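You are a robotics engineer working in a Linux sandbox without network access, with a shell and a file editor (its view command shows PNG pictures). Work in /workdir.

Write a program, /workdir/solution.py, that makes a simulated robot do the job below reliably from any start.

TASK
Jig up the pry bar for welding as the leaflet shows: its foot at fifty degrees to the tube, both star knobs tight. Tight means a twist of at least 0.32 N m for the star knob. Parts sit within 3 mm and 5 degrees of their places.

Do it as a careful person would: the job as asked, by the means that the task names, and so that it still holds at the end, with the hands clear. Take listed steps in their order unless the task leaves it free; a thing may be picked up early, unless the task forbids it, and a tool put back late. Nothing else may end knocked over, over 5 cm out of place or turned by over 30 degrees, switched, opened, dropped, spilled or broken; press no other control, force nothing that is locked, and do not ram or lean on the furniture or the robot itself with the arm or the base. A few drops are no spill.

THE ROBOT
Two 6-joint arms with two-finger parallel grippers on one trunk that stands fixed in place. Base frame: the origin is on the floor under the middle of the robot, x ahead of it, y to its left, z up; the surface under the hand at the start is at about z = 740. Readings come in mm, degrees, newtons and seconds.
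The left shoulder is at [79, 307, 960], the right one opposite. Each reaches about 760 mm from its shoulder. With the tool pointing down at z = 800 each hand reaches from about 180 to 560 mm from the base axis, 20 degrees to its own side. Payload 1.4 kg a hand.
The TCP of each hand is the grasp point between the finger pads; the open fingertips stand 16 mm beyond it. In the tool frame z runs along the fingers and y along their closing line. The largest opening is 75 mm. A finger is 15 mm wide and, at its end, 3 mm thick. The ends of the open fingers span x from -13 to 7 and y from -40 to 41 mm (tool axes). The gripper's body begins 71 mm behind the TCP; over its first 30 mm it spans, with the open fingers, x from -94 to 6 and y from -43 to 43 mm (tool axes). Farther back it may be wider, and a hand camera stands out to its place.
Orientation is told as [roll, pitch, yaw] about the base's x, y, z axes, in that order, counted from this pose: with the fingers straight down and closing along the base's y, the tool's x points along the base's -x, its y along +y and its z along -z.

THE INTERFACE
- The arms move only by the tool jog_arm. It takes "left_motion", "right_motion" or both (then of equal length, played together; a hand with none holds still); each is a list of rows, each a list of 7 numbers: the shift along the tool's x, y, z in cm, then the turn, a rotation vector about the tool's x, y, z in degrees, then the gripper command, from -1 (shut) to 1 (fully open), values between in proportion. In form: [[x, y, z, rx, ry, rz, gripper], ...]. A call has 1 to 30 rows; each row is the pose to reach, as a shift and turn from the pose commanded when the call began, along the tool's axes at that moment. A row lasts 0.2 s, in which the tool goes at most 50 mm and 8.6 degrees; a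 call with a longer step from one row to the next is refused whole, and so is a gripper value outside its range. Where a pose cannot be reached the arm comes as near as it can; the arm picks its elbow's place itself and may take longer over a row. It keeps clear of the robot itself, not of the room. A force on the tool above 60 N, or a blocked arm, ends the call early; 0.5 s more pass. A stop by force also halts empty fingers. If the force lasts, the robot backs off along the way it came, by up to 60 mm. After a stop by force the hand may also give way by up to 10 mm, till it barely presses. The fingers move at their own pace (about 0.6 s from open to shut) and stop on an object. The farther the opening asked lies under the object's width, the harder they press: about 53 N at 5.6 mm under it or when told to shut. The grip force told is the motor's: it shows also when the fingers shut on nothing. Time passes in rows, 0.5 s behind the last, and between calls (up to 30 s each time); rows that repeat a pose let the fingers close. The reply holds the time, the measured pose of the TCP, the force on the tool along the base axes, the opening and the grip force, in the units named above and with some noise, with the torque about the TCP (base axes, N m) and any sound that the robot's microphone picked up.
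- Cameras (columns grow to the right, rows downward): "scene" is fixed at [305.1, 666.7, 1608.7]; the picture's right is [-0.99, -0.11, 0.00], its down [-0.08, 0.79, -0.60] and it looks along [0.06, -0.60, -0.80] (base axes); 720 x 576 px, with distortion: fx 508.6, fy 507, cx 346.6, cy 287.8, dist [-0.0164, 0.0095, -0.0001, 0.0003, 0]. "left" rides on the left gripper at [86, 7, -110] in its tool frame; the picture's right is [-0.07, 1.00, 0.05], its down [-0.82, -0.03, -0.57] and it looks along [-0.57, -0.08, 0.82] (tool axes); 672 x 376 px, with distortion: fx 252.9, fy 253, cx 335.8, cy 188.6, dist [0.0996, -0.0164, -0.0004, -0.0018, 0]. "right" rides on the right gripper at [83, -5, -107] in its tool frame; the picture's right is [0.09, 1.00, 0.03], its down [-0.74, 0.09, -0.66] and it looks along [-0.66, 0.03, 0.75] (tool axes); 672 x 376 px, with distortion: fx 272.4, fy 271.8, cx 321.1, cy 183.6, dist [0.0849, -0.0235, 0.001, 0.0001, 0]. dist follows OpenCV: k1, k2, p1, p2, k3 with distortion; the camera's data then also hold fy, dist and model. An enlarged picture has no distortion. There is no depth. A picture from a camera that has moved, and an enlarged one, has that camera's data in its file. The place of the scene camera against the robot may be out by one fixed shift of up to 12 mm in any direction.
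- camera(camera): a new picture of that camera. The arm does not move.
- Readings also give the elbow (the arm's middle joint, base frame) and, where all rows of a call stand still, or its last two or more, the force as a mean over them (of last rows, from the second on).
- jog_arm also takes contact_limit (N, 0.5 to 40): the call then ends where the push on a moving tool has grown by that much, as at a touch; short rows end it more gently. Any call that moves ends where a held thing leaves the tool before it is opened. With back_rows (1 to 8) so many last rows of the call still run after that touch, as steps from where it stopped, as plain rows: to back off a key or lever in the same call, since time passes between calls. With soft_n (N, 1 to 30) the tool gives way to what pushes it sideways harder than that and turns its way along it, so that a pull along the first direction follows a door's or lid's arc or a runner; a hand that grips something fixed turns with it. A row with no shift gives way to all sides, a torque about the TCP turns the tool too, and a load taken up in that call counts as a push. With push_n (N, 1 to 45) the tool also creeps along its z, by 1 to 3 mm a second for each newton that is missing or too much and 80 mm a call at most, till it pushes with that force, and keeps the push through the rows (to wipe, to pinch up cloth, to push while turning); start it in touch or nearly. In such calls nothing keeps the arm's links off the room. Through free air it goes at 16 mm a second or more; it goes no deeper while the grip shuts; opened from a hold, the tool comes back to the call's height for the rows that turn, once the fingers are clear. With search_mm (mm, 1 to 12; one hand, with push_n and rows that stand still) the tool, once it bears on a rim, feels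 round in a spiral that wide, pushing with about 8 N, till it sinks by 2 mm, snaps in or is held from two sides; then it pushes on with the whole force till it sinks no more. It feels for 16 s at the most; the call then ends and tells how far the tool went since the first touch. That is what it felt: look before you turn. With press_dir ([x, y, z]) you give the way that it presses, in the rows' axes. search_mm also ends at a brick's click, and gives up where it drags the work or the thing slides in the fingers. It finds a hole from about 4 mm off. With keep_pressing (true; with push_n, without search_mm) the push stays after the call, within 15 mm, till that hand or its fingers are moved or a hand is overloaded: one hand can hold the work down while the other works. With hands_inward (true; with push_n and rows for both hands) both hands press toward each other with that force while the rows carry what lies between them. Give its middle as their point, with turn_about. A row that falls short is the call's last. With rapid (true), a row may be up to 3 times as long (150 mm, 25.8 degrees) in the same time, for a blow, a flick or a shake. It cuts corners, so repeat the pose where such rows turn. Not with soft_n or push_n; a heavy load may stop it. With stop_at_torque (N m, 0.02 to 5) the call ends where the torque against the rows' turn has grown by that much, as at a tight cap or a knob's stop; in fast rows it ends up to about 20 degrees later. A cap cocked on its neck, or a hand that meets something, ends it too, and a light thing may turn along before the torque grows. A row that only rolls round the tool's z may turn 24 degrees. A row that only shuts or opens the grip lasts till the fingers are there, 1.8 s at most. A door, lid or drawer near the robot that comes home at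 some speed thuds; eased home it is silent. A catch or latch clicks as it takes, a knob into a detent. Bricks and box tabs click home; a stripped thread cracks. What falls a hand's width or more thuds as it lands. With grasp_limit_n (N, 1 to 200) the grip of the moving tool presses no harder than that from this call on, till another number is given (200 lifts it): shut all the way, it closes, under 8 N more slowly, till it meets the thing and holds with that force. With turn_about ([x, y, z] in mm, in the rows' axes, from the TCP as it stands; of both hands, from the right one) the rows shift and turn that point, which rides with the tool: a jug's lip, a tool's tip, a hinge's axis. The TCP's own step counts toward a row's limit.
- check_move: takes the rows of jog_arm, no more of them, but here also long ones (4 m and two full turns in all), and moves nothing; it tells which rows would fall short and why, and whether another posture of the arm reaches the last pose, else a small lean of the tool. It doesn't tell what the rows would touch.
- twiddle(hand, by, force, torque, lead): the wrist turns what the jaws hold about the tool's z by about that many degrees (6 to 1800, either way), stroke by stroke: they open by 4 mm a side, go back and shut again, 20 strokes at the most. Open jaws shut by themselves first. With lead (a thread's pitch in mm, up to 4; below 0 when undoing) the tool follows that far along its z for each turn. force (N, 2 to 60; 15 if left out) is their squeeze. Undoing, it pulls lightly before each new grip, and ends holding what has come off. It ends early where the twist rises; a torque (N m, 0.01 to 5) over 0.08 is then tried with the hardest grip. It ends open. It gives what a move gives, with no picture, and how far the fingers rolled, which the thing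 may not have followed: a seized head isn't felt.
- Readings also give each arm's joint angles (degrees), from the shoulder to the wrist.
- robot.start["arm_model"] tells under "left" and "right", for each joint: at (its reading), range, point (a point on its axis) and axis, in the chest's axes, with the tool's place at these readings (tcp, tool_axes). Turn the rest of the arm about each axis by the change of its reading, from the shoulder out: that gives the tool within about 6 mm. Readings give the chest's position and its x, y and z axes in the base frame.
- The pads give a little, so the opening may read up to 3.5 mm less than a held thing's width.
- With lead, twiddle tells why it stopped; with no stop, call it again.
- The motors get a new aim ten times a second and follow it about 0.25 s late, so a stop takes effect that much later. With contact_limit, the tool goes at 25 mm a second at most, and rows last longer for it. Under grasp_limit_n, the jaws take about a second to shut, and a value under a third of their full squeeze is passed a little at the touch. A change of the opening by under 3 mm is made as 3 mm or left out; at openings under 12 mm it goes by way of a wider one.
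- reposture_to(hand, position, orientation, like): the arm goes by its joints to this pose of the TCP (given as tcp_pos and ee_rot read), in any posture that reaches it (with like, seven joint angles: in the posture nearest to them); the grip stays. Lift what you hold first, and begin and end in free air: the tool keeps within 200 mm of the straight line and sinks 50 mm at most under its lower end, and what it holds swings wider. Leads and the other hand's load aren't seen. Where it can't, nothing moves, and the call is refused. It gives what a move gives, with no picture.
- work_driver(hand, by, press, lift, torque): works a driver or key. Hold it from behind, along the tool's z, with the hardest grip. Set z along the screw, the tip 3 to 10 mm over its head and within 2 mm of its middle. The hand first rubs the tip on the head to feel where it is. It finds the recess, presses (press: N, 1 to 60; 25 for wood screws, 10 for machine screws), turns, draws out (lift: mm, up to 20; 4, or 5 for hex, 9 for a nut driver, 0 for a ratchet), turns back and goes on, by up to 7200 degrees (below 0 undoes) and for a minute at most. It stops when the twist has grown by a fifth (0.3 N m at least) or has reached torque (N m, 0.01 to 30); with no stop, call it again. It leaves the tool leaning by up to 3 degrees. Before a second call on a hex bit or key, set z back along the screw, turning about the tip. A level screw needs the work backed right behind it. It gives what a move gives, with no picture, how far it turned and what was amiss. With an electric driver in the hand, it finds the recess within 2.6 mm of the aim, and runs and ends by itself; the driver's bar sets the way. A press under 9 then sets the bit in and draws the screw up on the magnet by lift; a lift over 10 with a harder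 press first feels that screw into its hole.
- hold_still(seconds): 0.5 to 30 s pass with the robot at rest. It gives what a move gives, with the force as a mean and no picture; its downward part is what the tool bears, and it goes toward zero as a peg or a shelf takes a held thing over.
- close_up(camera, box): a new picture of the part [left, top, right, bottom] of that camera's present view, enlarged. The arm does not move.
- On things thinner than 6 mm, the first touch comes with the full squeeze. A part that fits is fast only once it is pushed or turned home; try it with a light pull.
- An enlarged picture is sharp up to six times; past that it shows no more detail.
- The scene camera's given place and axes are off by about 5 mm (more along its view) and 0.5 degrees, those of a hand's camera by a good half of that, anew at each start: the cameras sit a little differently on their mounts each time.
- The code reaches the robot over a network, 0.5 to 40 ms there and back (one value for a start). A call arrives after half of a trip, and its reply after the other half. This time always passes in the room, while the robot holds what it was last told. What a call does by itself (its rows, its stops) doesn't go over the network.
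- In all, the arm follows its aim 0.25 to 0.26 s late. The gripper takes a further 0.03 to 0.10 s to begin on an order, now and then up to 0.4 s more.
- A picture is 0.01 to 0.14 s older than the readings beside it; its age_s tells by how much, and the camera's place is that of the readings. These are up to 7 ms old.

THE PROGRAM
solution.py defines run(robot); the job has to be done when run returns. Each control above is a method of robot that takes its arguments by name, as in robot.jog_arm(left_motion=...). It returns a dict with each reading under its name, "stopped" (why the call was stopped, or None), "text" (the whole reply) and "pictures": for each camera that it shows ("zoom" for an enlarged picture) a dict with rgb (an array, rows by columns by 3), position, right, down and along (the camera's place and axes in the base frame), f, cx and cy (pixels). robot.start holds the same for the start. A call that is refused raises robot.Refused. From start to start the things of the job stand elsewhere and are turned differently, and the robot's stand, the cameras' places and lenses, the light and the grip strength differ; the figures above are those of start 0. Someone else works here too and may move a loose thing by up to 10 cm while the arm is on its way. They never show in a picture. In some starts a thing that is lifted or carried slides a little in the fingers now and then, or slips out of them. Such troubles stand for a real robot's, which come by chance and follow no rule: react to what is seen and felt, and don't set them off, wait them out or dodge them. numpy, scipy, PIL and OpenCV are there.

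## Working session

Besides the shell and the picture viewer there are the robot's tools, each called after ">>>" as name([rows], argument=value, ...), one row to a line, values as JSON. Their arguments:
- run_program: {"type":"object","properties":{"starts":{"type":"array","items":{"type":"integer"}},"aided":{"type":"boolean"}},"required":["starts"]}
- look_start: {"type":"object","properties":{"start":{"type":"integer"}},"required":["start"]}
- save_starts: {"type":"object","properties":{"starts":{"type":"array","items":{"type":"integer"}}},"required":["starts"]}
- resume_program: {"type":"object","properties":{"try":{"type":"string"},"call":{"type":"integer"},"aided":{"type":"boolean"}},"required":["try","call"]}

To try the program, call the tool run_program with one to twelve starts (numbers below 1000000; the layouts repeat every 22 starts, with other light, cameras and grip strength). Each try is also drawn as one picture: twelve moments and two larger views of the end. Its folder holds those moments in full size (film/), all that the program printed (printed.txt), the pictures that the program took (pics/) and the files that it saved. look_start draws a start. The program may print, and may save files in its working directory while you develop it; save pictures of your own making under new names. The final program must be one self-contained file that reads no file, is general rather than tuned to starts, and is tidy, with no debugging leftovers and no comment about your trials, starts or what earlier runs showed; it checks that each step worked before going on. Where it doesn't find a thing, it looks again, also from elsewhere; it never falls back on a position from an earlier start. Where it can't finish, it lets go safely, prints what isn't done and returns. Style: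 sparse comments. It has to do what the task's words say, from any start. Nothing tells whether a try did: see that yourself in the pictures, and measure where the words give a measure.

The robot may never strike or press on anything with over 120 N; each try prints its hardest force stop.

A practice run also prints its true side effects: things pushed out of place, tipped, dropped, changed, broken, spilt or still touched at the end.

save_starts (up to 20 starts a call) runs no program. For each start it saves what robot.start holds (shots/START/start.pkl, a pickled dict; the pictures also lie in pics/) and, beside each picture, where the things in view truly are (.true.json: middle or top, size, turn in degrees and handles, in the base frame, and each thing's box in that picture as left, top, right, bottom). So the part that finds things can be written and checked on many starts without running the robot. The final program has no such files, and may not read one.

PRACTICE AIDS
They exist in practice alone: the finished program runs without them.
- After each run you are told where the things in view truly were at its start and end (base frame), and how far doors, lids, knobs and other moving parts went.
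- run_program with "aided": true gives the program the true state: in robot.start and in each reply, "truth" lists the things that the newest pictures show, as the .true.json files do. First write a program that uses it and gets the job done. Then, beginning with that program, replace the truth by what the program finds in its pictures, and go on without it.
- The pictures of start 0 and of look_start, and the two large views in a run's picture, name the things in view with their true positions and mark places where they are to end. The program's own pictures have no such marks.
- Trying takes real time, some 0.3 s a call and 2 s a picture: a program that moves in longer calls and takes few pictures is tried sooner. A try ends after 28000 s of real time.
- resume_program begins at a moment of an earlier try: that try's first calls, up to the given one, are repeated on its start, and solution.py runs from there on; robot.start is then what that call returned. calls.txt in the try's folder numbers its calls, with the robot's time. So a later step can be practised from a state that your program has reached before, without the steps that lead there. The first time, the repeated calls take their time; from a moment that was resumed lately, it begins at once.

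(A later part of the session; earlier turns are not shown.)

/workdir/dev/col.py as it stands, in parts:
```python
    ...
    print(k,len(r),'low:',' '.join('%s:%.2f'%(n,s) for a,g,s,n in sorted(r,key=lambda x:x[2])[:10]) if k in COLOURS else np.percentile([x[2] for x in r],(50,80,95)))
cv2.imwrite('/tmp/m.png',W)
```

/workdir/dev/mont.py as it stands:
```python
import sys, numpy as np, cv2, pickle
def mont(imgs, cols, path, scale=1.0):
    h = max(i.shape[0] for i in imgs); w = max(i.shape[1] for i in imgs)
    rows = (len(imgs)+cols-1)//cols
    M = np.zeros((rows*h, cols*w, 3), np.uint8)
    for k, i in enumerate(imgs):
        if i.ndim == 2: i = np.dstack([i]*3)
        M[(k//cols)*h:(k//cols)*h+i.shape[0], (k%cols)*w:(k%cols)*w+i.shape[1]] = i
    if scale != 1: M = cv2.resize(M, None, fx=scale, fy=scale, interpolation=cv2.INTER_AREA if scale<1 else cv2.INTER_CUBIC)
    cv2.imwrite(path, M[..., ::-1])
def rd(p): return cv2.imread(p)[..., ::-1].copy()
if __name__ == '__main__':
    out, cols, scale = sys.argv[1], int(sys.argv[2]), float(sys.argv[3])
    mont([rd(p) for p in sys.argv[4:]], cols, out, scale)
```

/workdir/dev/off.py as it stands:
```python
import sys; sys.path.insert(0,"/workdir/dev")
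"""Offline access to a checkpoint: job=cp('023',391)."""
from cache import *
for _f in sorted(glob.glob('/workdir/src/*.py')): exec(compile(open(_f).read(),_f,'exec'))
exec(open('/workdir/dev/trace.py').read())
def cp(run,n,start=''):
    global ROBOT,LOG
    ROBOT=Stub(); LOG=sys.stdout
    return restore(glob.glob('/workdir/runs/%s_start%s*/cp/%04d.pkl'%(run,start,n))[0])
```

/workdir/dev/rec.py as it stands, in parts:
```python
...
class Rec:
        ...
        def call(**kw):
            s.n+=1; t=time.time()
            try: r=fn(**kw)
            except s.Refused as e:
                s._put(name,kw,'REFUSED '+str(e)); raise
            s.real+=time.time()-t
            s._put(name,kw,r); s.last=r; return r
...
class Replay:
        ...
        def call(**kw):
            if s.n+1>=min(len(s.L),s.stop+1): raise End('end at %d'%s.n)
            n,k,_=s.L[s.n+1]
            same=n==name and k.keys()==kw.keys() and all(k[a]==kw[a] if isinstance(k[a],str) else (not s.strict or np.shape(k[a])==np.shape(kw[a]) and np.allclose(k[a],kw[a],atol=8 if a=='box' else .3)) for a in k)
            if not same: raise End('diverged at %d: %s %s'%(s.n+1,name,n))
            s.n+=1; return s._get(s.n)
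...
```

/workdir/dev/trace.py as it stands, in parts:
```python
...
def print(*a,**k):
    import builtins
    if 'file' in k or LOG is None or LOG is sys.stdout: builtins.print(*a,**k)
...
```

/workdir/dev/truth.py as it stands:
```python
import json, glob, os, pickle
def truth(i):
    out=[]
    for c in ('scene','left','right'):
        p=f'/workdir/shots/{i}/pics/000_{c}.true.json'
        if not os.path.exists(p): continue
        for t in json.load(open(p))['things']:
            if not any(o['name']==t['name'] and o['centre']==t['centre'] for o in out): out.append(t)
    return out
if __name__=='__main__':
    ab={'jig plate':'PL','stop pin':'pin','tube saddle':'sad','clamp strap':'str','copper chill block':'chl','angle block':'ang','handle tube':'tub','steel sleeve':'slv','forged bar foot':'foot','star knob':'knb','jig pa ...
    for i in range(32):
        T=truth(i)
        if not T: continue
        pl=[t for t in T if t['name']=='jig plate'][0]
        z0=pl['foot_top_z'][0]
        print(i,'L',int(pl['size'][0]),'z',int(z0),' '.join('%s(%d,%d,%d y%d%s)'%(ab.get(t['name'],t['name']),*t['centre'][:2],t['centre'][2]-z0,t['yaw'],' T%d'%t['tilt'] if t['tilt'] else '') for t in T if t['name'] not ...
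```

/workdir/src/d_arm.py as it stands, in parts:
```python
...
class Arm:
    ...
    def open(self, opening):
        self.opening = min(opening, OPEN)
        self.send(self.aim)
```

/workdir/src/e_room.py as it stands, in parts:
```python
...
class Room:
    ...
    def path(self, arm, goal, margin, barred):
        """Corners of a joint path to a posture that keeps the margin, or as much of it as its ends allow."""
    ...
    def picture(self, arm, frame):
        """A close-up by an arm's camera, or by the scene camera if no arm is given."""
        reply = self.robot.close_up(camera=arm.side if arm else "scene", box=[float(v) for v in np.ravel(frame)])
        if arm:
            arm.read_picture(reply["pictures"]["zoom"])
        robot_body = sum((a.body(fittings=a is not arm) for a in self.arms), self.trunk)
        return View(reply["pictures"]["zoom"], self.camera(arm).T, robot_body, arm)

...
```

View /workdir/runs/053_start150/film.png

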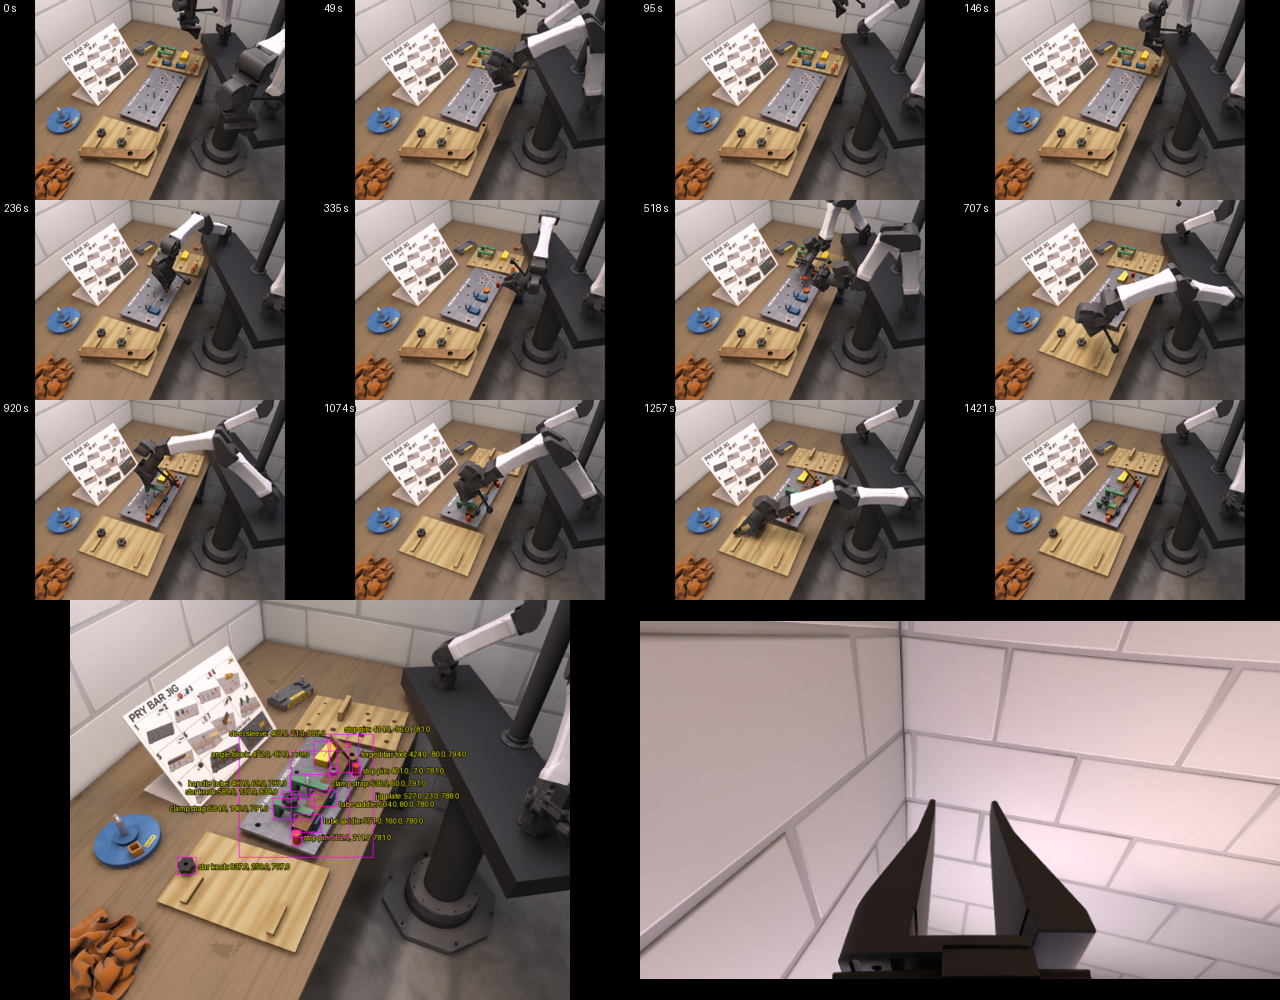

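```bash
cd /workdir; sed -n 1,275p src/h_hands.py
```

```text
# ---------------------------------------------------------------- handling

THREAD_PITCH, SNUG_TORQUE, FINAL_TORQUE, PROOF_TORQUE = 1.25, 0.25, 0.7, 0.5
SLIDING = ("tube", "foot")
# How far, in mm and degrees, a part may be off when it has been set into its place, and when it surely lies on its seat.
SET_IN, LYING = (np.diag(np.power(spread, -2.0)) for spread in ((3, 3, 0.6, 3, 3, 4), (3, 3, 0.05, 0.3, 0.3, 2)))


def longest_run(flags):
    runs = [list(run) for flag, run in itertools.groupby(range(len(flags)), flags.__getitem__) if flag]
    return max(runs, key=len, default=[])


def levelled(part, goal):
    """The part's pose with the height and the tilt of the goal."""
    T = turned(part.T, align(part.T[:3, 2], goal[:3, 2]), part.centre)
    return shifted(T, (goal - T)[2, 3] * Z)


class Hands:
    """Takes parts up, hands them over and sets them in, guided by the cameras."""

    def __init__(self, room):
        self.room = room
        self.studs = Shape([prism(circle(4, 16, spot), 0, STUD_TOP) for spot in STUDS], scale=room.plate.scale)

    def pictures(self, cameras, thing, border):
        views = [self.room.picture_of(camera, apply(thing.T, thing.shape.corners), border) for camera in cameras]
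        return [view for view in views if view]

    def locate(self, part, views, spread, scene_slack):
        """Finds a part near where it is thought to be."""
        room, cover = self.room, self.room.standing(part)
        slacks = [0 if view.arm else scene_slack for view in views]

        def fit_from(T, reaches):
            return Fit([Thing(part.kind, part.shape, T)], views, cover, spread, reaches, slacks, scene_slack / 250)

        fits = [fit_from(part.T, reaches) for reaches in ((2, 1, 0.7), (5, 3, 1.5, 0.7))]
        if part.kind in SLIDING:
            fits += [fit_from(part.T @ pose(step * X), (2, 1, 0.7)) for step in (-6, -3, 3, 6)]
        if max(fit.support for fit in fits) < 0.75:
            gallery = Gallery(part.kind, part.shape, part.centre, views, cover)
            steps = room.rng.multivariate_normal(np.zeros(6), np.linalg.inv(information(spread)), 3000) * 2
            tried = shifted(turned(part.T, steps[:, 3:], part.centre), steps[:, :3])
            better, _ = climb(gallery.score, tried, [(12, 40, 1.2, 2), (3, 60, 0.6, 1)], room.rng, part.shape)
            fits += [fit_from(T, (3, 1.5, 0.7)) for T in better]
        poses = np.array([fit.T for fit in fits])
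        steps = np.c_[apply(poses, [part.shape.centre])[:, 0] - part.centre, rotvec(poses @ inv(part.T))]
        surprise = np.log1p((steps @ information(spread) * steps).sum(1))
        fit = fits[np.argmax([fit.support for fit in fits] - 0.04 * surprise)]
        near = [bool(view.arm) for view in views]
        if fit.support < 0.42 or fit.found[near].sum() < 0.42 * fit.expected[near].sum() - 5:
            raise Lost(part)
        unseen_turn = rotvec(inv(part.T) @ fit.T)[2] * (part.kind in ("pin", "chill", "sleeve"))
        part.T = fit.T @ spin(-unseen_turn)
        return fit

    def look_at(self, part, arm, spread, scene_slack=2.0):
        return self.locate(part, self.pictures([arm, None], part, 18), spread, scene_slack)

    def inspect(self, arm, scene_slack=2.0, doubt=(3, 0.7, 3, 3, 8, 3)):
        """Finds how the part sits in the fingers."""
        part, axes = arm.load, np.kron(np.eye(2), arm.tool[:3, :3])
        part.T = arm.tool @ arm.grip
        firm, slid = (axes * np.power(spread, -2.0) @ axes.T for spread in (doubt, np.add(doubt, (5, 0.3, 5, 2, 32, 2))))
        try:
            self.look_at(part, arm, firm, scene_slack)
        except Lost:
            self.locate(part, self.pictures([arm, None], part, 45), slid, scene_slack)
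        arm.grip = inv(arm.tool) @ part.T

    def jig(self):
        return [self.room.plate, Thing("studs", self.studs, self.room.plate.T)] + self.room.seated

    def sight_jig(self, arm):
        """Corrects the arm's model, for this place only, by what its camera sees of the jig."""
        marks, views = self.jig(), self.pictures([arm], self.room.plate, 8)
        lever, centre = np.eye(6), np.mean([mark.centre for mark in marks], 0)
        lever[:3, 3:] = np.radians(np.cross(np.eye(3), arm.tool[:3, 3] - centre)).T
        spread, cover = lever.T @ information((3, 0.7)) @ lever, self.room.standing() + arm.cargo()
        fits = [Fit(marks, views, cover, spread, reaches) for reaches in ((2, 1, 0.7), (6, 3, 1.5, 0.7))]
        if max(map(SUPPORT, fits)) < 0.55:
            fits.append(Fit(marks, views, cover, spread, (16, 10, 6, 3, 1.5, 0.7)))
        fit = max(fits, key=SUPPORT)
        if fit.support < 0.45 or fit.found[0] < 100:
            return None
        arm.fix = inv(fit.motion) @ arm.fix
        return fit

    def follow_jig(self):
        """Looks whether the plate has slid on the bench; returns the scene camera's picture of it."""
        marks, views = self.jig(), self.pictures([None], self.room.plate, 10)
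        fit = max((Fit(marks, views, self.room.standing(), FLAT, reaches)
                   for reaches in ((2, 1), (8, 4, 2, 1), (25, 15, 8, 4, 2, 1))), key=SUPPORT)
        corners = apply(marks[0].T, marks[0].shape.corners)
        if fit.support > 0.45 and fit.found[0] > 250 and norm(apply(fit.motion, corners) - corners).max() > 1:
            for mark in marks:
                mark.T = fit.motion @ mark.T
        return views

    def go_near(self, arm, tool, way, distance):
        """Travels to a pose that lies as much of this distance short of the given one as the arm can reach."""
        q, margin = arm.joints(shifted(tool, np.outer(np.linspace(distance, 0, 8), way)))
        self.room.travel(arm, q[np.minimum(margin, 2).argmax()])

    def withdraw(self, arm, opening):
        arm.open(opening)
        arm.line(backed(arm.tool, 45))

    def grasp(self, arm, part, grip, width, obstacles, give=0.0):
        """Brings the open jaws round the part, looking again on the way, and shuts them."""
        tool, plays, distances = part.T @ grip, np.arange(PLAY, 50, 2), np.arange(16, 46, 3)
        spare = np.array([obstacles.distance(apply(tool, finger_points(width + play))).min() for play in plays])
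        opening = width + max(plays[np.cumprod(spare > min(spare[0] - 1, 0)).sum() - 1] / 2 + 1, PLAY)
        pads = apply(grip @ pose(np.outer(distances, -Z)), PAD)
        standoff = distances[np.minimum(part.shape.body.distance(pads).min(1), 4).argmax()]
        arm.open(opening)
        self.go_near(arm, backed(tool, standoff + 12), -tool[:3, 2], 35)
        for distance in (standoff, 0):
            self.look_at(part, arm, (4, 3) if distance else (1.5, 1))
            shift, turn = gap(part.T @ grip, tool)
            if shift > 10 or turn > 8:
                raise Trouble(f"the {part.kind} lies otherwise than it seemed")
            if not distance and abs((inv(part.T @ grip) @ arm.tool)[1, 3]) > (opening - width) / 4:
                arm.reach(backed(part.T @ grip, standoff), 1.5)
            arm.reach(backed(part.T @ grip, distance), 3 if distance else 1.2)
        if gap(arm.tool, part.T @ grip)[0] > 4.5:
            self.withdraw(arm, opening)
            raise Trouble(f"something keeps the fingers from the {part.kind}")
        arm.open(0)
        if not width - give - 7 < arm.width < width + 5:
            self.withdraw(arm, max(opening, arm.width + PLAY))
            raise Trouble(f"the jaws missed the {part.kind}")
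        arm.load, arm.grip = part, inv(arm.tool) @ part.T
        arm.grip[1, 3] = inv(grip)[1, 3]

    def pick(self, arm, part, hold, lift):
        grip, squares = inv(part.T) @ hold.pose @ hold.grip, symmetry(part.kind, self.room.plate.scale) @ hold.grip
        skews = gap(squares, grip)[1]
        grips = blend(squares[skews.argmin()], grip, np.linspace(0, 1, 7))
        low, high = jaw_span(part.shape, grips)
        self.room.park(arm.partner)
        self.grasp(arm, part, grip, hold.width, self.room.standing(part) + self.room.trunk, np.ptp(high - low))
        arm.reach(shifted(arm.tool, lift * Z), 10)
        if skews.min() > 3:
            # The opening tells how far the jaws have turned the part square to them.
            best = np.abs(high - low - arm.width).argmin()
            arm.grip = shifted(inv(grips[best]), -(low + high)[best] / 2 * Y)
            self.inspect(arm, doubt=(4, 2, 4, 10, 10, 10))
        self.inspect(arm)

    def drag(self, arm, part):
        """Slides a part that no grip can reach into the open and nearer, with the fingertips on its top."""
        obstacles, skin = self.room.standing(part), apply(part.T, part.shape.skin)
        beside = Body(itertools.compress(obstacles.solids, obstacles.high[:, 2] > skin[:, 2].min() + 4))
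        home = (arm.base - part.centre) * (1, 1, 0)
        pulls = np.multiply.outer(np.arange(10, 80, 10), ROUND[:, :3, 0])
        free = beside.distance(skin + pulls[:, :, None], 16).min(-1)
        gain = 4 * free + pulls @ unit(home) * (norm(home) > 600) - 0.4 * norm(pulls)
        pull = pulls.reshape(-1, 3)[np.where((free > 1).cumprod(0), gain, -np.inf).argmax()]
        top = skin[skin[:, 2] > skin[:, 2].max() - 2]
        spot = top[np.exp(-norm(top[:, None] - top) / 10).sum(1).argmax()]
        leans = rot(np.outer(np.arange(100, 180, 3), np.cross(unit(home), Z)))
        tools = backed(pose(spot, leans)[:, None] @ ROUND, TIP).reshape(-1, 4, 4)
        tools[:, 2, 3] += spot[2] - apply(tools, finger_points(0))[..., 2].min(1)
        ends = np.array([tools, shifted(tools, pull)])
        spare = np.min([*arm.joints(ends)[1]] + [slack(arm, end, 0, obstacles, self.room.bench) for end in ends], 0)
        if spare.max() < -2 or free[0].max() <= 1:
            raise Trouble(f"the {part.kind} is out of reach")
        touch = shifted(tools[(np.minimum(spare, 3) - 3 * tools[:, 2, 2]).argmax()], -part.centre)
        self.room.park(arm.partner)
        arm.open(0)
        self.go_near(arm, shifted(touch, part.centre + 25 * Z), Z, 10)
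        self.look_at(part, arm, (4, 3))
        arm.reach(shifted(touch, part.centre + 5 * Z), 1.5)
        pressed = arm.force[2] + 6 + 3 * WEIGHT.get(part.kind, 0)
        for step in range(10):
            if step < 4 or arm.force[2] < pressed:
                arm.send(arm.displaced(-3 * Z))
        arm.send(arm.rows([arm.displaced(pull + 4 * unit(pull))], 8))
        part.T = shifted(part.T, pull)
        arm.line(shifted(arm.tool, 35 * Z))
        arm.open(OPEN)

    def let_go(self, arm):
        arm.unload()
        self.withdraw(arm, arm.width + PLAY + 1.5)

    def hand_over(self, giver, grip, width, meeting):
        room, part = self.room, giver.load
        taker = giver.partner
        posture = giver.joints(meeting @ inv(giver.grip))[0]
        if room.clearance(giver, posture, taker.body())[0] < 35:
            room.park(taker)
        room.travel(giver, posture)
        giver.reach(meeting @ inv(giver.grip), 6)
        self.inspect(giver)
        if gap(part.T @ grip, meeting @ grip)[1] > 10:
            raise Trouble(f"the {part.kind} has turned in the fingers")
        self.grasp(taker, part, grip, width, giver.body())
        self.let_go(giver)
        self.inspect(taker)

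    def steer(self, arm, goal, share=1.0, turning=True):
        """Moves the load by a share of what it is off a pose."""
        part = arm.load
        part.T = arm.tool @ arm.grip
        arm.shift(share * (apply(goal, part.shape.centre) - part.centre), turning * rotvec(goal @ inv(part.T)), part.centre)

    def aim(self, arm, goal, depth):
        """Brings the load down to just over a pose, looking after each step."""
        for attempt, height in enumerate(depth + np.r_[9, 6.5, 5, 4, 4, 4, 4]):
            sighted = self.sight_jig(arm)
            if attempt < 2:
                self.inspect(arm, 0.3 if sighted else 2.0)
                if arm.joints(goal @ inv(arm.grip))[1] < -8:
                    raise Trouble(f"the {arm.load.kind} has turned in the fingers")
            off = apply(arm.tool @ arm.grip - goal, arm.load.shape.corners)
            if attempt and norm(off[:, :2]).mean() < 0.4 + 0.12 * attempt and off[:, 2].mean() < height + 5:
                break
            self.steer(arm, shifted(goal, height * Z), 0.65 if attempt > 1 else 1, attempt < 3)

    def lower(self, arm, goal, beyond=1.5, wiggles=0):
        """Lowers the load to a pose, wiggling it where it sticks; returns how high over the pose it stays."""
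        def strain():
            return np.array([(arm.tool - arm.tool_at(arm.aim))[2, 3], arm.force[2]])

        shape, free = arm.load.shape, strain()
        turn, stuck_at = rotvec(goal @ inv(arm.tool @ arm.grip)), []
        for _ in range(36):
            centre, (lag, push) = apply(arm.tool @ arm.grip, shape.centre), strain() - free
            off = centre - apply(goal, shape.centre)
            if (lag < 3 or lag < 7 and push < 6) and off[2] - lag > -beyond:
                sideways = np.clip(0.6 * (norm(off[:2]) - 0.6), 0, 0.7) * unit(off * (1, 1, 0))
                step = min(3.5, off[2] - lag + beyond + 0.5)
                share = step / max(off[2] - 3, step)
                arm.shift(-sideways - step * Z, share * turn, centre)
                turn = (1 - share) * turn
            elif off[2] > 1.8 and sum(height < off[2] + 3 for height in stuck_at) < wiggles:
                stuck_at.append(off[2])
                self.wiggle(arm, centre, lag + 1.5)
            else:
                break
        return off[2]

    def wiggle(self, arm, centre, relief):
        """Takes the pressure off a load that sticks, and jiggles it while the pressure returns."""
        shifts, turns = self.room.rng.uniform(-1, 1, (2, 20, 3)) * (np.arange(20) < 18)[:, None]
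        shifts = np.c_[1.8 * shifts[:, :2], np.interp(range(20), (2, 14), (relief, 0))]
        arm.send(arm.displaced(shifts, turns * min(88 / arm.load.shape.radius, 2.2), centre))

    def slide_in(self, arm, way, goal):
        """Moves the foot on along its way, lets its heel down past the stop pin, and sets it level."""
        for waypoint in way:
            self.sight_jig(arm)
            self.steer(arm, waypoint)
            self.steer(arm, waypoint, 0.65, False)
        height = 14 + self.lower(arm, shifted(way[-1], -14 * Z), 0)
        return height if height > 18 else self.lower(arm, goal @ pose(TIP_FIRST[-1, :3, 3] * (1, 1, 0)), wiggles=2)

    def release_height(self, arm, goal, most):
        """How far over a pose the load has to be let go for the fingertips to stay off the jig."""
        heights = np.arange(0, most, 0.5)
        fingers = apply(shifted(goal @ inv(arm.grip), np.outer(heights, Z)), finger_points(arm.width))
        return heights[(self.room.standing().distance(fingers, 1).min(1) - heights / 3).argmax()]

    def seat(self, arm, goal):
        """Sets the load into its place; where it does not go in, tries a little nearer and farther."""
        part = arm.load
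        way = goal @ TIP_FIRST if part.kind == "foot" else goal[None]
        depth = (12 if part.kind == "foot" else DEPTH[part.kind]) * self.room.plate.scale
        self.room.park(arm.partner)
```

```bash
cd /workdir; for d in runs/*_start{62,84,106,128}; do [ -f $d/log.txt ] && { echo == $d; grep -n "pick knob\|drag\|knob.*TROUBLE\|TROUBLE.*knob" $d/log.txt | cut -c1-140 | head -12; }; done; cat dev/trace.py | head -120; cat dev/lib.py | head -40
```

```text
== runs/016_start62
== runs/033_start62
321: 945 1027  pick knob left cost 2.2 lean 44 [720. 301. 766.] [-3. -0. 18.] [ 0.7  0.  -0.7]
347:1012 1101 TROUBLE no knob can be brought to its place
351:1031 1137 TROUBLE no knob can be brought to its place
352:1032 1137  pick knob left cost 7.5 lean 46 [752. 249. 766.] [-9. -0. 25.] [ 0.7  0.  -0.7]
== runs/038_start84
== runs/039_start84
306: 897 1010  pick knob left cost 2.2 lean 44 [721. 312. 766.] [-3. -0. 19.] [ 0.7  0.  -0.7]
327: 949 1067 TROUBLE no knob can be brought to its place
331: 971 1114 TROUBLE no knob can be brought to its place
332: 972 1114  pick knob left cost 3.2 lean 44 [747. 259. 766.] [-9. -0. 25.] [ 0.7  0.  -0.7]
== runs/039_start106
298: 846  951  pick knob left cost 2.3 lean 44 [708. 319. 765.] [-3. -0. 18.] [ 0.7  0.  -0.7]
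315: 889  999 TROUBLE no knob can be brought to its place
319: 911 1048 TROUBLE no knob can be brought to its place
320: 912 1048  pick knob left cost 3.0 lean 45 [734. 266. 765.] [-9. -0. 24.] [ 0.7  0.  -0.7]
== runs/049_start128
282: 799  875  pick knob left cost 2.2 lean 45 [717. 337. 764.] [-7. -0. 22.] [ 0.7  0.  -0.7]
298: 841  923 TROUBLE no knob can be brought to its place
302: 872  978 TROUBLE no knob can be brought to its place
303: 873  978  pick knob left cost 2.6 lean 45 [743. 281. 766.] [-9. -0. 19.] [ 0.7  0.  -0.7]
"""Dev-only tracing: exec'd after the sources."""
import io
LOG=None; SHOTS=[]; ROBOT=None; JOB=None; LAST={}
def say(*a): print('%4d %4d'%(ROBOT.n,LAST.get('t',0)),*a,file=LOG)
def wrapm(cls,name,before=None,after=None):
    f=getattr(cls,name)
    @functools.wraps(f)
    def g(*a,**k):
        if before: before(*a,**k)
        r=f(*a,**k)
        if after: after(r,*a,**k)
        return r
    setattr(cls,name,g)
def _draw(im,v,shape,T,col):
    i,_=shape.visible(apply(inv(T),v.eye)); s=shape
    a=v.project(apply(T,s.points[i]-s.tangents[i]*s.lengths[i,None]*.25)); b=v.project(apply(T,s.points[i]+s.tangents[i]*s.lengths[i,None]*.25))
    for p,q in zip(a,b):
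        if max(np.abs(p).max(),np.abs(q).max())<3000: cv2.line(im,tuple(int(x*16) for x in p),tuple(int(x*16) for x in q),col,1,cv2.LINE_AA,4)
def shot(tag,fit,things):
    os.makedirs('o',exist_ok=True); ims=[]
    for v,sh in zip(fit.views,fit.shifts):
        im=v.rgb.copy()
        for t,T in things:
            if t.kind=='plate':
                for p in v.project(apply(T,MARK_POINTS*t.scale)):
                    if np.abs(p).max()<3000: cv2.circle(im,tuple(int(x*16) for x in p),10,(0,255,0),-1,cv2.LINE_AA,4)
            else: _draw(im,v,t.shape,shifted(T,sh),(255,0,255))
        im=cv2.resize(im,(672 if v.arm else 470,376),interpolation=cv2.INTER_AREA)
        ims.append(im)
    if ims:
        im=np.hstack(ims); cv2.putText(im,'%d %s %.2f'%(ROBOT.n,tag,fit.support),(4,22),0,.8,(255,255,0),2); cv2.imwrite('o/%04d_%s.jpg'%(ROBOT.n,tag),im[...,::-1])
NAMES={'stop pin':'pin','tube saddle':'saddle','clamp strap':'strap','copper chill block':'chill','angle block':'block','handle tube':'tube','steel sleeve':'sleeve','forged bar foot':'foot','star knob':'knob','jig plate':'plate'}
def mid(p,T=None): return apply(p.T if T is None else T,(p.shape.corners.min(0)+p.shape.corners.max(0))/2)
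def start_truth(): return [dict(t,kind=NAMES.get(t['name'])) for t in ROBOT.start.get('truth',[])]
def tie_truth(job):
    """the similarity that takes true places into the program's frame"""
    R=job.room; T=start_truth(); pl=[t for t in T if t['kind']=='plate']
    if not pl or hasattr(job,'tie'): return
    s=pl[0]['size'][0]/400; o=np.r_[pl[0]['centre'][:2],pl[0]['foot_top_z'][0]+PLATE_TOP*s]; O=R.plate.T[:3,3].copy(); k=R.plate.scale/s; d=[]
    for p in R.parts:
        c=[np.array(t['centre'])-o for t in T if t['kind']==p.kind]
        if c: c=min(c,key=lambda c:norm(c-mid(p)+O)); d.append(wrap(heading(mid(p)-O)-heading(c)))
    job.tie=(o,O,k*rot(np.median(d)*Z)); say('tie scale %.3f yaw %.1f'%(k,np.median(d)),(O-o).round())
def true_of(part):
    if not hasattr(JOB,'tie') or not hasattr(ROBOT,'start') or not isinstance(vars(ROBOT).get('last'),dict): return None
    o,O,M=JOB.tie; c=[dict(t,c=O+M@(t['centre']-o)) for t in ROBOT.last.get('truth',[]) if NAMES.get(t['name'])==part.kind]
    return min(c,key=lambda t:norm(t['c']-mid(part))) if c else None
def err(part,T=None):
    t=true_of(part); T=part.T if T is None else T
    return '' if t is None else 'E%s t%d/%d'%(((mid(part,T)-t['c'])@(JOB.room.plate.T[:3,:3] if part.kind!='foot' else T[:3,:3])).round(1),round(angle_between(T[:3,2],Z)),t['tilt'])
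def extra(r): return [l[:110] for l in r['text'].split('\n') if not l.startswith(('stops so far','left_','right_','chest','time','left joints','right joints'))]
class _P(pickle.Pickler):
    def persistent_id(s,o):
        if o is ROBOT: return 'robot'
        if isinstance(o,type) and globals().get(o.__name__) is o and o.__module__==Job.__module__: return o.__name__
class _U(pickle.Unpickler):
    def persistent_load(s,p): return ROBOT if p=='robot' else globals()[p]
def checkpoint(*a,**k):
    if JOB is None: return
    os.makedirs('cp',exist_ok=True); _P(open('cp/%04d.pkl'%ROBOT.n,'wb')).dump({k:v for k,v in vars(JOB).items() if k!='planners'})
def restore(path):
    global JOB
    ROBOT.n=int(path[-8:-4]); JOB=Job.__new__(Job); vars(JOB).update(_U(open(path,'rb')).load()); R=JOB.room; R.shapes=part_shapes(R.plate.scale)
    for p in R.parts: p.shape=R.shapes[p.kind]
    for a in R.arms: a.read(a.reply)
    JOB.set_up(); return JOB
def trace(robot):
    global LOG,ROBOT
    from rec import Rec
    ROBOT=robot if type(robot).__name__=='Replay' else Rec(robot); LOG=open('log.txt','w',buffering=1); cv2.setNumThreads(1)
    def fit_after(r,s,things,views,*a,**k): s.views=views; s.things=[(t,s.motion@t.T) for t in things]; LAST['fit']=s
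    wrapm(Fit,'__init__',after=fit_after)
    def job_init(r,s,*a):
        global JOB
        JOB=s
    wrapm(Job,'__init__',after=job_init)
    def rd(r,s,reply):
        LAST['t']=reply['time']; e=extra(reply)
        if e and ROBOT.n and LAST.get('said')!=ROBOT.n: LAST['said']=ROBOT.n; say('   >',s.side[0],' | '.join(e))
    wrapm(Arm,'read',after=rd)
    Trouble.__init__=lambda s,*a:(Exception.__init__(s,*a),say('TROUBLE',a[0]),isinstance(s,Lost) and 'fit' in LAST and shot('lost',LAST['fit'],LAST['fit'].things))[0]
    def loc_b(s,part,*a,**k): LAST['T']=part.T
    def loc_a(fit,s,part,views,spread,sl):
        arm=next((v.arm for v in views if v.arm),None)
        R=arm.tool[:3,:3] if arm else np.eye(3); say('    see',part.kind,arm.side[0] if arm else '-','%.2f'%fit.support,(fit.found/(fit.expected+1)).round(1),'d',((part.centre-apply(LAST['T'],part.shape.centre))@R).round(1),(rotvec(part.T@inv(LAST['T']))@R).round(1),'sc %.1f'%norm(fit.shifts[-1]),'L' if sl>1 else 'S',err(part)); shot(part.kind,fit,[(part,part.T)])
        if 1:
            pickle.dump(dict(n=ROBOT.n,prior=LAST['T'],spread=spread,true=true_of(part),found=fit.found,held=bool(arm and arm.load is part),kind=part.kind,T=part.T,scale=s.room.plate.scale,slack=sl,views=[dict(jpg=cv2.imencode('.jpg',v.rgb,[1,96])[1],f=v.f,cx=v.middle[0]+.5,cy=v.middle[1]+.5,T=v.T,arm=bool(v.arm),cover=(s.room.standing(part)+v.robot_body).between(part.centre,v.eye,part.shape.radius+15).solids) for v in views]),open('looks.pkl','ab'))
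    wrapm(Hands,'locate',loc_b,loc_a)
    def sj(fit,s,arm,*a,**k):
        f=fit or LAST['fit']; p=arm.tool[:3,3]; say('    jig' if fit else '    NOJIG',arm.side[0],'%.2f %d'%(f.support,f.found.sum()),(apply(f.motion,p)-p).round(1),rotvec(f.motion).round(1)); shot('jig',f,f.things)
    wrapm(Hands,'sight_jig',after=sj)
    wrapm(Hands,'follow_jig',lambda s:LAST.update(P=s.room.plate.T),lambda r,s:LAST['P'] is s.room.plate.T or say('PLATE MOVED %.1f mm %.2f deg'%gap(LAST['P'],s.room.plate.T)))
    wrapm(Hands,'pick',lambda s,arm,part,h,l:say(' pick',part.kind,arm.side,'cost %.1f lean %d'%(h.cost,angle_between((h.pose@h.grip)[:3,2],-Z)),part.centre.round(),h.grip[:3,3].round(),h.grip[:3,2].round(1)))
    wrapm(Hands,'grasp',after=lambda r,s,arm,part,grip,width,*a:say('  grasped %.1f of %.1f'%(arm.width,width),(inv(arm.tool)@part.T@grip)[:3,3].round(1)))
    wrapm(Hands,'hand_over',lambda s,g,*a:(checkpoint(),say(' hand over from',g.side)))
    wrapm(Hands,'seat',lambda s,arm,goal,*a:(checkpoint(),say(' seat',arm.load.kind,arm.side,'lean %d'%angle_between((goal@inv(arm.grip))[:3,2],-Z))))
    wrapm(Hands,'aim',after=lambda r,s,arm,goal,h,*a:setattr(arm.load,'T',arm.tool@arm.grip) or say('  aimed',(inv(goal)@arm.load.T)[:3,3].round(1),rotvec(inv(goal)@arm.load.T).round(1),err(arm.load)))
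    def sh(r,arm,*a,**k):
        if 'goal' in LAST and arm.load: LAST['trail'].append('%.1f/%.1f'%(apply(arm.tool@arm.grip-LAST['goal'],arm.load.shape.centre)[2],(arm.tool-arm.tool_at(arm.aim))[2,3]))
    wrapm(Arm,'send',after=sh)
    wrapm(Hands,'lower',lambda s,arm,goal,*a,**k:LAST.update(goal=goal,trail=[]),lambda r,s,arm,goal,*a,**k:(LAST.pop('goal'),say('  lowered' if r<3 else '  BLOCKED',' '.join(LAST['trail']),(inv(goal)@arm.tool@arm.grip)[:3,3].round(1),arm.reply[arm.side+'_force'])))
    wrapm(Hands,'turning_arc',after=lambda r,s,*a:say(' arc',r[0].side,len(r[1]),len(r[1]) and round(angle_between(r[1][0,:3,2],-Z))))
    wrapm(Hands,'stroke',after=lambda r,s,arm,*a:say('  TIGHT' if r else '    stroke',arm.reply[arm.side+'_force'],arm.reply[arm.side+'_ft_torque']))
    wrapm(Hands,'drag',lambda s,arm,p:say('DRAG',arm.side,p.kind,p.centre.round()))
    wrapm(Hands,'true_up',lambda *a:say(' true up'))
    def limit(s):
        st=len(s.filled)+len(s.tight); LAST.setdefault('seen',collections.Counter())[st]+=1; LAST.setdefault('t0',ROBOT.start['time'])
        if LAST['seen'][st]>6 or LAST.get('t',0)-LAST['t0']>2400: raise RuntimeError('DEV LIMIT')
    wrapm(Job,'advance',limit); wrapm(Job,'advance',checkpoint)
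    wrapm(Job,'put_aside',lambda s:say('PUT ASIDE'))
    wrapm(Job,'take_stock',after=lambda r,s:(say('STOCK boards',len(s.room.fixtures)-2,'missing',missing_kinds(s.room)),tie_truth(s)))
    wrapm(Job,'look_round',after=lambda r,s,c,rad:say('LOOKED',c.round(),round(rad),'missing',missing_kinds(s.room)))
    wrapm(Job,'sits',after=lambda r,s,part,place:(r and part not in s.room.parts) or say("misfit" if r else 'MISFIT',part.kind,'%.1f mm %.1f deg'%s.misfit(part,place),(apply(inv(s.goals(place)[0]),part.centre)-part.shape.centre).round(1),err(part)))
    return ROBOT
def dev_run(robot,body):
    """Starts afresh, or from the checkpoint named in /workdir/resume.txt when the robot's clock is past zero."""
    import traceback,resource
    r=trace(robot)
    try:
        if robot.start['time']>1: job=restore('/workdir/runs/'+min(open('/workdir/resume.txt').read().split(),key=lambda c:abs(robot.start['time']-float([l.split() for l in open('/workdir/runs/'+c.split('/')[0]+'/calls.txt') if l.split()[0]==str(int(c[-8:-4]))][0][1]))))
import os; os.environ.setdefault('OMP_NUM_THREADS','1'); os.environ.setdefault('OPENBLAS_NUM_THREADS','1')
import sys,glob,pickle,time; sys.path.insert(0,'/workdir/dev')
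for _f in sorted(glob.glob('/workdir/src/*.py')): exec(compile(open(_f).read(),_f,'exec'))
from rec import load,rdir
from mont import mont,rd
from truth import truth
np.set_printoptions(precision=2,suppress=True,linewidth=200)
```

```bash
cd /workdir; awk '$2>1080' runs/053_start150/calls.txt | awk '{printf "%s:%d%s ", $1,$2,substr($4,1,2)}'; echo; ls runs/053_start150/pics | wc -l; ls runs/053_start150/pics | grep png | tail -110 | tr '\n' ' '; cat dev/mont.py; cat dev/replay.py | head -30
```

```text
955:1080jo 956:1081jo 957:1086jo 958:1090jo 959:1091jo 960:1091cl 961:1092cl 962:1092cl 963:1093jo 964:1093cl 965:1094cl 966:1094cl 967:1095jo 968:1095cl 969:1096jo 970:1096cl 971:1098jo 972:1099jo 973:1100jo 974:1101jo 975:1102jo 976:1106jo 977:1111jo 978:1112jo 979:1113jo 980:1113cl 981:1114cl 982:1114cl 983:1114cl 984:1120jo 985:1120cl 986:1124jo 987:1124cl 988:1126jo 989:1126cl 990:1132jo 991:1132cl 992:1136jo 993:1137cl 994:1140jo 995:1145jo 996:1145cl 997:1145cl 998:1146jo 999:1147jo 1000:1148jo 1001:1149jo 1002:1150jo 1003:1150jo 1004:1151jo 1005:1152jo 1006:1153jo 1007:1155jo 1008:1156jo 1009:1158jo 1010:1162jo 1011:1162cl 1012:1166jo 1013:1166cl 1014:1172jo 1015:1172cl 1016:1173jo 1017:1173cl 1018:1177jo 1019:1178cl 1020:1181cl 1021:1185jo 1022:1185cl 1023:1186jo 1024:1186cl 1025:1193jo 1026:1193cl 1027:1197jo 1028:1197cl 1029:1201jo 1030:1206jo 1031:1206cl 1032:1206cl 1033:1208jo 1034:1208jo 1035:1209jo 1036:1210jo 1037:1211jo 1038:1211jo 1039:1212jo 1040:1213jo 1041:1214jo 1042:1214jo 1043:1215jo 1044:1218jo 1045:1219jo 1046:1220jo 1047:1225jo 1048:1225cl 1049:1229jo 1050:1229cl 1051:1231jo 1052:1231cl 1053:1237jo 1054:1237cl 1055:1241jo 1056:1242cl 1057:1245jo 1058:1250jo 1059:1250cl 1060:1250cl 1061:1251jo 1062:1252jo 1063:1253jo 1064:1253cl 1065:1253cl 1066:1254jo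 1067:1255jo 1068:1256jo 1069:1257jo 1070:1258jo 1071:1259jo 1072:1259cl 1073:1262jo 1074:1263jo 1075:1263cl 1076:1264cl 1077:1265jo 1078:1266jo 1079:1267jo 1080:1267cl 1081:1267cl 1082:1268jo 1083:1269jo 1084:1270jo 1085:1271jo 1086:1272jo 1087:1272cl 1088:1275jo 1089:1282jo 1090:1282cl 1091:1282cl 1092:1287jo 1093:1287cl 1094:1291jo 1095:1291cl 1096:1292jo 1097:1292cl 1098:1294jo 1099:1294cl 1100:1300jo 1101:1300cl 1102:1304jo 1103:1305cl 1104:1308cl 1105:1312jo 1106:1312cl 1107:1314jo 1108:1314cl 1109:1319jo 1110:1319cl 1111:1323jo 1112:1324cl 1113:1328jo 1114:1333jo 1115:1333cl 1116:1333cl 1117:1334jo 1118:1335jo 1119:1335jo 1120:1336jo 1121:1337jo 1122:1338jo 1123:1338jo 1124:1339jo 1125:1340jo 1126:1341jo 1127:1341jo 1128:1344jo 1129:1346jo 1130:1347jo 1131:1351jo 1132:1351cl 1133:1356jo 1134:1356cl 1135:1357jo 1136:1357cl 1137:1363jo 1138:1363cl 1139:1367jo 1140:1372jo 1141:1372cl 1142:1377jo 1143:1378cl 1144:1381jo 1145:1386jo 1146:1386cl 1147:1386cl 1148:1388jo 1149:1388cl 1150:1388cl 1151:1389jo 1152:1390jo 1153:1391jo 1154:1392jo 1155:1392jo 1156:1393jo 1157:1394jo 1158:1396jo 1159:1396cl 1160:1403jo 1161:1403cl 1162:1408jo 1163:1408cl 1164:1409jo 1165:1409cl 1166:1416jo 1167:1416cl 1168:1420jo 1169:1421cl 
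1024
733_zoom.png 734_zoom.png 751_zoom.png 752_zoom.png 753_zoom.png 765_zoom.png 766_zoom.png 767_zoom.png 770_zoom.png 771_zoom.png 772_zoom.png 773_zoom.png 777_zoom.png 778_zoom.png 780_zoom.png 781_zoom.png 785_zoom.png 786_zoom.png 789_zoom.png 790_zoom.png 793_zoom.png 794_zoom.png 796_zoom.png 797_zoom.png 802_zoom.png 803_zoom.png 808_zoom.png 809_zoom.png 812_zoom.png 813_zoom.png 815_zoom.png 816_zoom.png 821_zoom.png 822_zoom.png 827_zoom.png 828_zoom.png 831_zoom.png 832_zoom.png 834_zoom.png 835_zoom.png 841_zoom.png 842_zoom.png 845_zoom.png 846_zoom.png 847_zoom.png 850_zoom.png 851_zoom.png 852_zoom.png 854_zoom.png 856_zoom.png 868_zoom.png 869_zoom.png 870_zoom.png 871_zoom.png 875_zoom.png 876_zoom.png 878_zoom.png 879_zoom.png 884_zoom.png 885_zoom.png 888_zoom.png 889_zoom.png 892_zoom.png 893_zoom.png 895_zoom.png 896_zoom.png 903_zoom.png 904_zoom.png 909_zoom.png 910_zoom.png 913_zoom.png 914_zoom.png 916_zoom.png 917_zoom.png 923_zoom.png 924_zoom.png 928_zoom.png 929_zoom.png 932_zoom.png 933_zoom.png 935_zoom.png 936_zoom.png 942_zoom.png 943_zoom.png 946_zoom.png 947_zoom.png 948_zoom.png 950_zoom.png 951_zoom.png 952_zoom.png 954_zoom.png 956_zoom.png 958_zoom.png 960_zoom.png 962_zoom.png 975_zoom.png 976_zoom.png 977_zoom.png 978_zoom.png 981_zoom.png 982_zoom.png 984_zoom.png 985_zoom.png 990_zoom.png 991_zoom.png 993_zoom.png 994_zoom.png 995_zoom.png 997_zoom.png 998_zoom.png import sys, numpy as np, cv2, pickle
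def mont(imgs, cols, path, scale=1.0):
    h = max(i.shape[0] for i in imgs); w = max(i.shape[1] for i in imgs)
    rows = (len(imgs)+cols-1)//cols
    M = np.zeros((rows*h, cols*w, 3), np.uint8)
    for k, i in enumerate(imgs):
        if i.ndim == 2: i = np.dstack([i]*3)
        M[(k//cols)*h:(k//cols)*h+i.shape[0], (k%cols)*w:(k%cols)*w+i.shape[1]] = i
    if scale != 1: M = cv2.resize(M, None, fx=scale, fy=scale, interpolation=cv2.INTER_AREA if scale<1 else cv2.INTER_CUBIC)
    cv2.imwrite(path, M[..., ::-1])
def rd(p): return cv2.imread(p)[..., ::-1].copy()
if __name__ == '__main__':
    out, cols, scale = sys.argv[1], int(sys.argv[2]), float(sys.argv[3])
    mont([rd(p) for p in sys.argv[4:]], cols, out, scale)
"""replay.py RUN_startX: redoes the first survey of a recorded run offline and lists all matches"""
exec(open('/workdir/dev/off.py').read())
from rec import Replay, End
np.set_printoptions(precision=1,suppress=True,linewidth=200)
os.makedirs('/tmp/rp',exist_ok=True); os.chdir('/tmp/rp')
r=trace(Replay('/workdir/runs/'+sys.argv[1],strict=False)); LOG=sys.stdout
_m=match
def match(room,kind,shape,poses,views,known):
    t=_m(room,kind,shape,poses,views,known)
    if t.merit>0.5 and kind!='leaflet':
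        near=best_views(views,t.centre,shape.radius,known); f=Fit([t],near,known,slack=1.0)
        print(kind,t.centre.round(),'%.2f'%t.merit,''.join(v.arm.side[0] if v.arm else 's' for v in near),f.found.round(),f.expected.round(),round(shape.aspects[3].mean()))
    return t
_s=Search.parts
def parts(s,sure):
    checkpoint(); _P(open('/tmp/views_%s_%d.pkl'%(sys.argv[1],ROBOT.n),'wb')).dump((s.room,s.views)); return _s(s,sure)
Search.parts=parts
try: job=Job(r); job.get_ready()
except End as e: print(e)
```

```bash
cd /workdir; cat > dev/pic.py <<'E'
"""pic.py RUN_startX cols scale call... : montage of the pictures of these calls (unaided runs)"""
import sys,glob,os,cv2; sys.path.insert(0,'/workdir/dev')
from mont import mont,rd
d='/workdir/runs/'+sys.argv[1]
calls=[int(l.split()[0]) for l in open(d+'/calls.txt') if l.split()[-1] in('close_up','camera')]
pics=sorted((p for p in glob.glob(d+'/pics/*.png') if not os.path.basename(p).startswith('000')),key=lambda p:int(os.path.basename(p).split('_')[0]))
print(len(calls),len(pics)); m=dict(zip(calls[::-1],pics[::-1])); ims=[]
for c in sys.argv[4:]:
    im=rd(m[int(c)]); im=cv2.resize(im,(im.shape[1]*376//im.shape[0],376)); cv2.putText(im,c,(5,35),0,1.3,(255,255,0),3); ims.append(im)
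mont(ims,int(sys.argv[2]),'/tmp/m.png',float(sys.argv[3]))
E
python dev/pic.py 053_start150 4 0.5 996 997 1031 1032 1059 1060 1064 1065 1075 1076 1080 1081 1090 1091 1115 1116 1146 1147 1149 1150
```

```text
509 509
```

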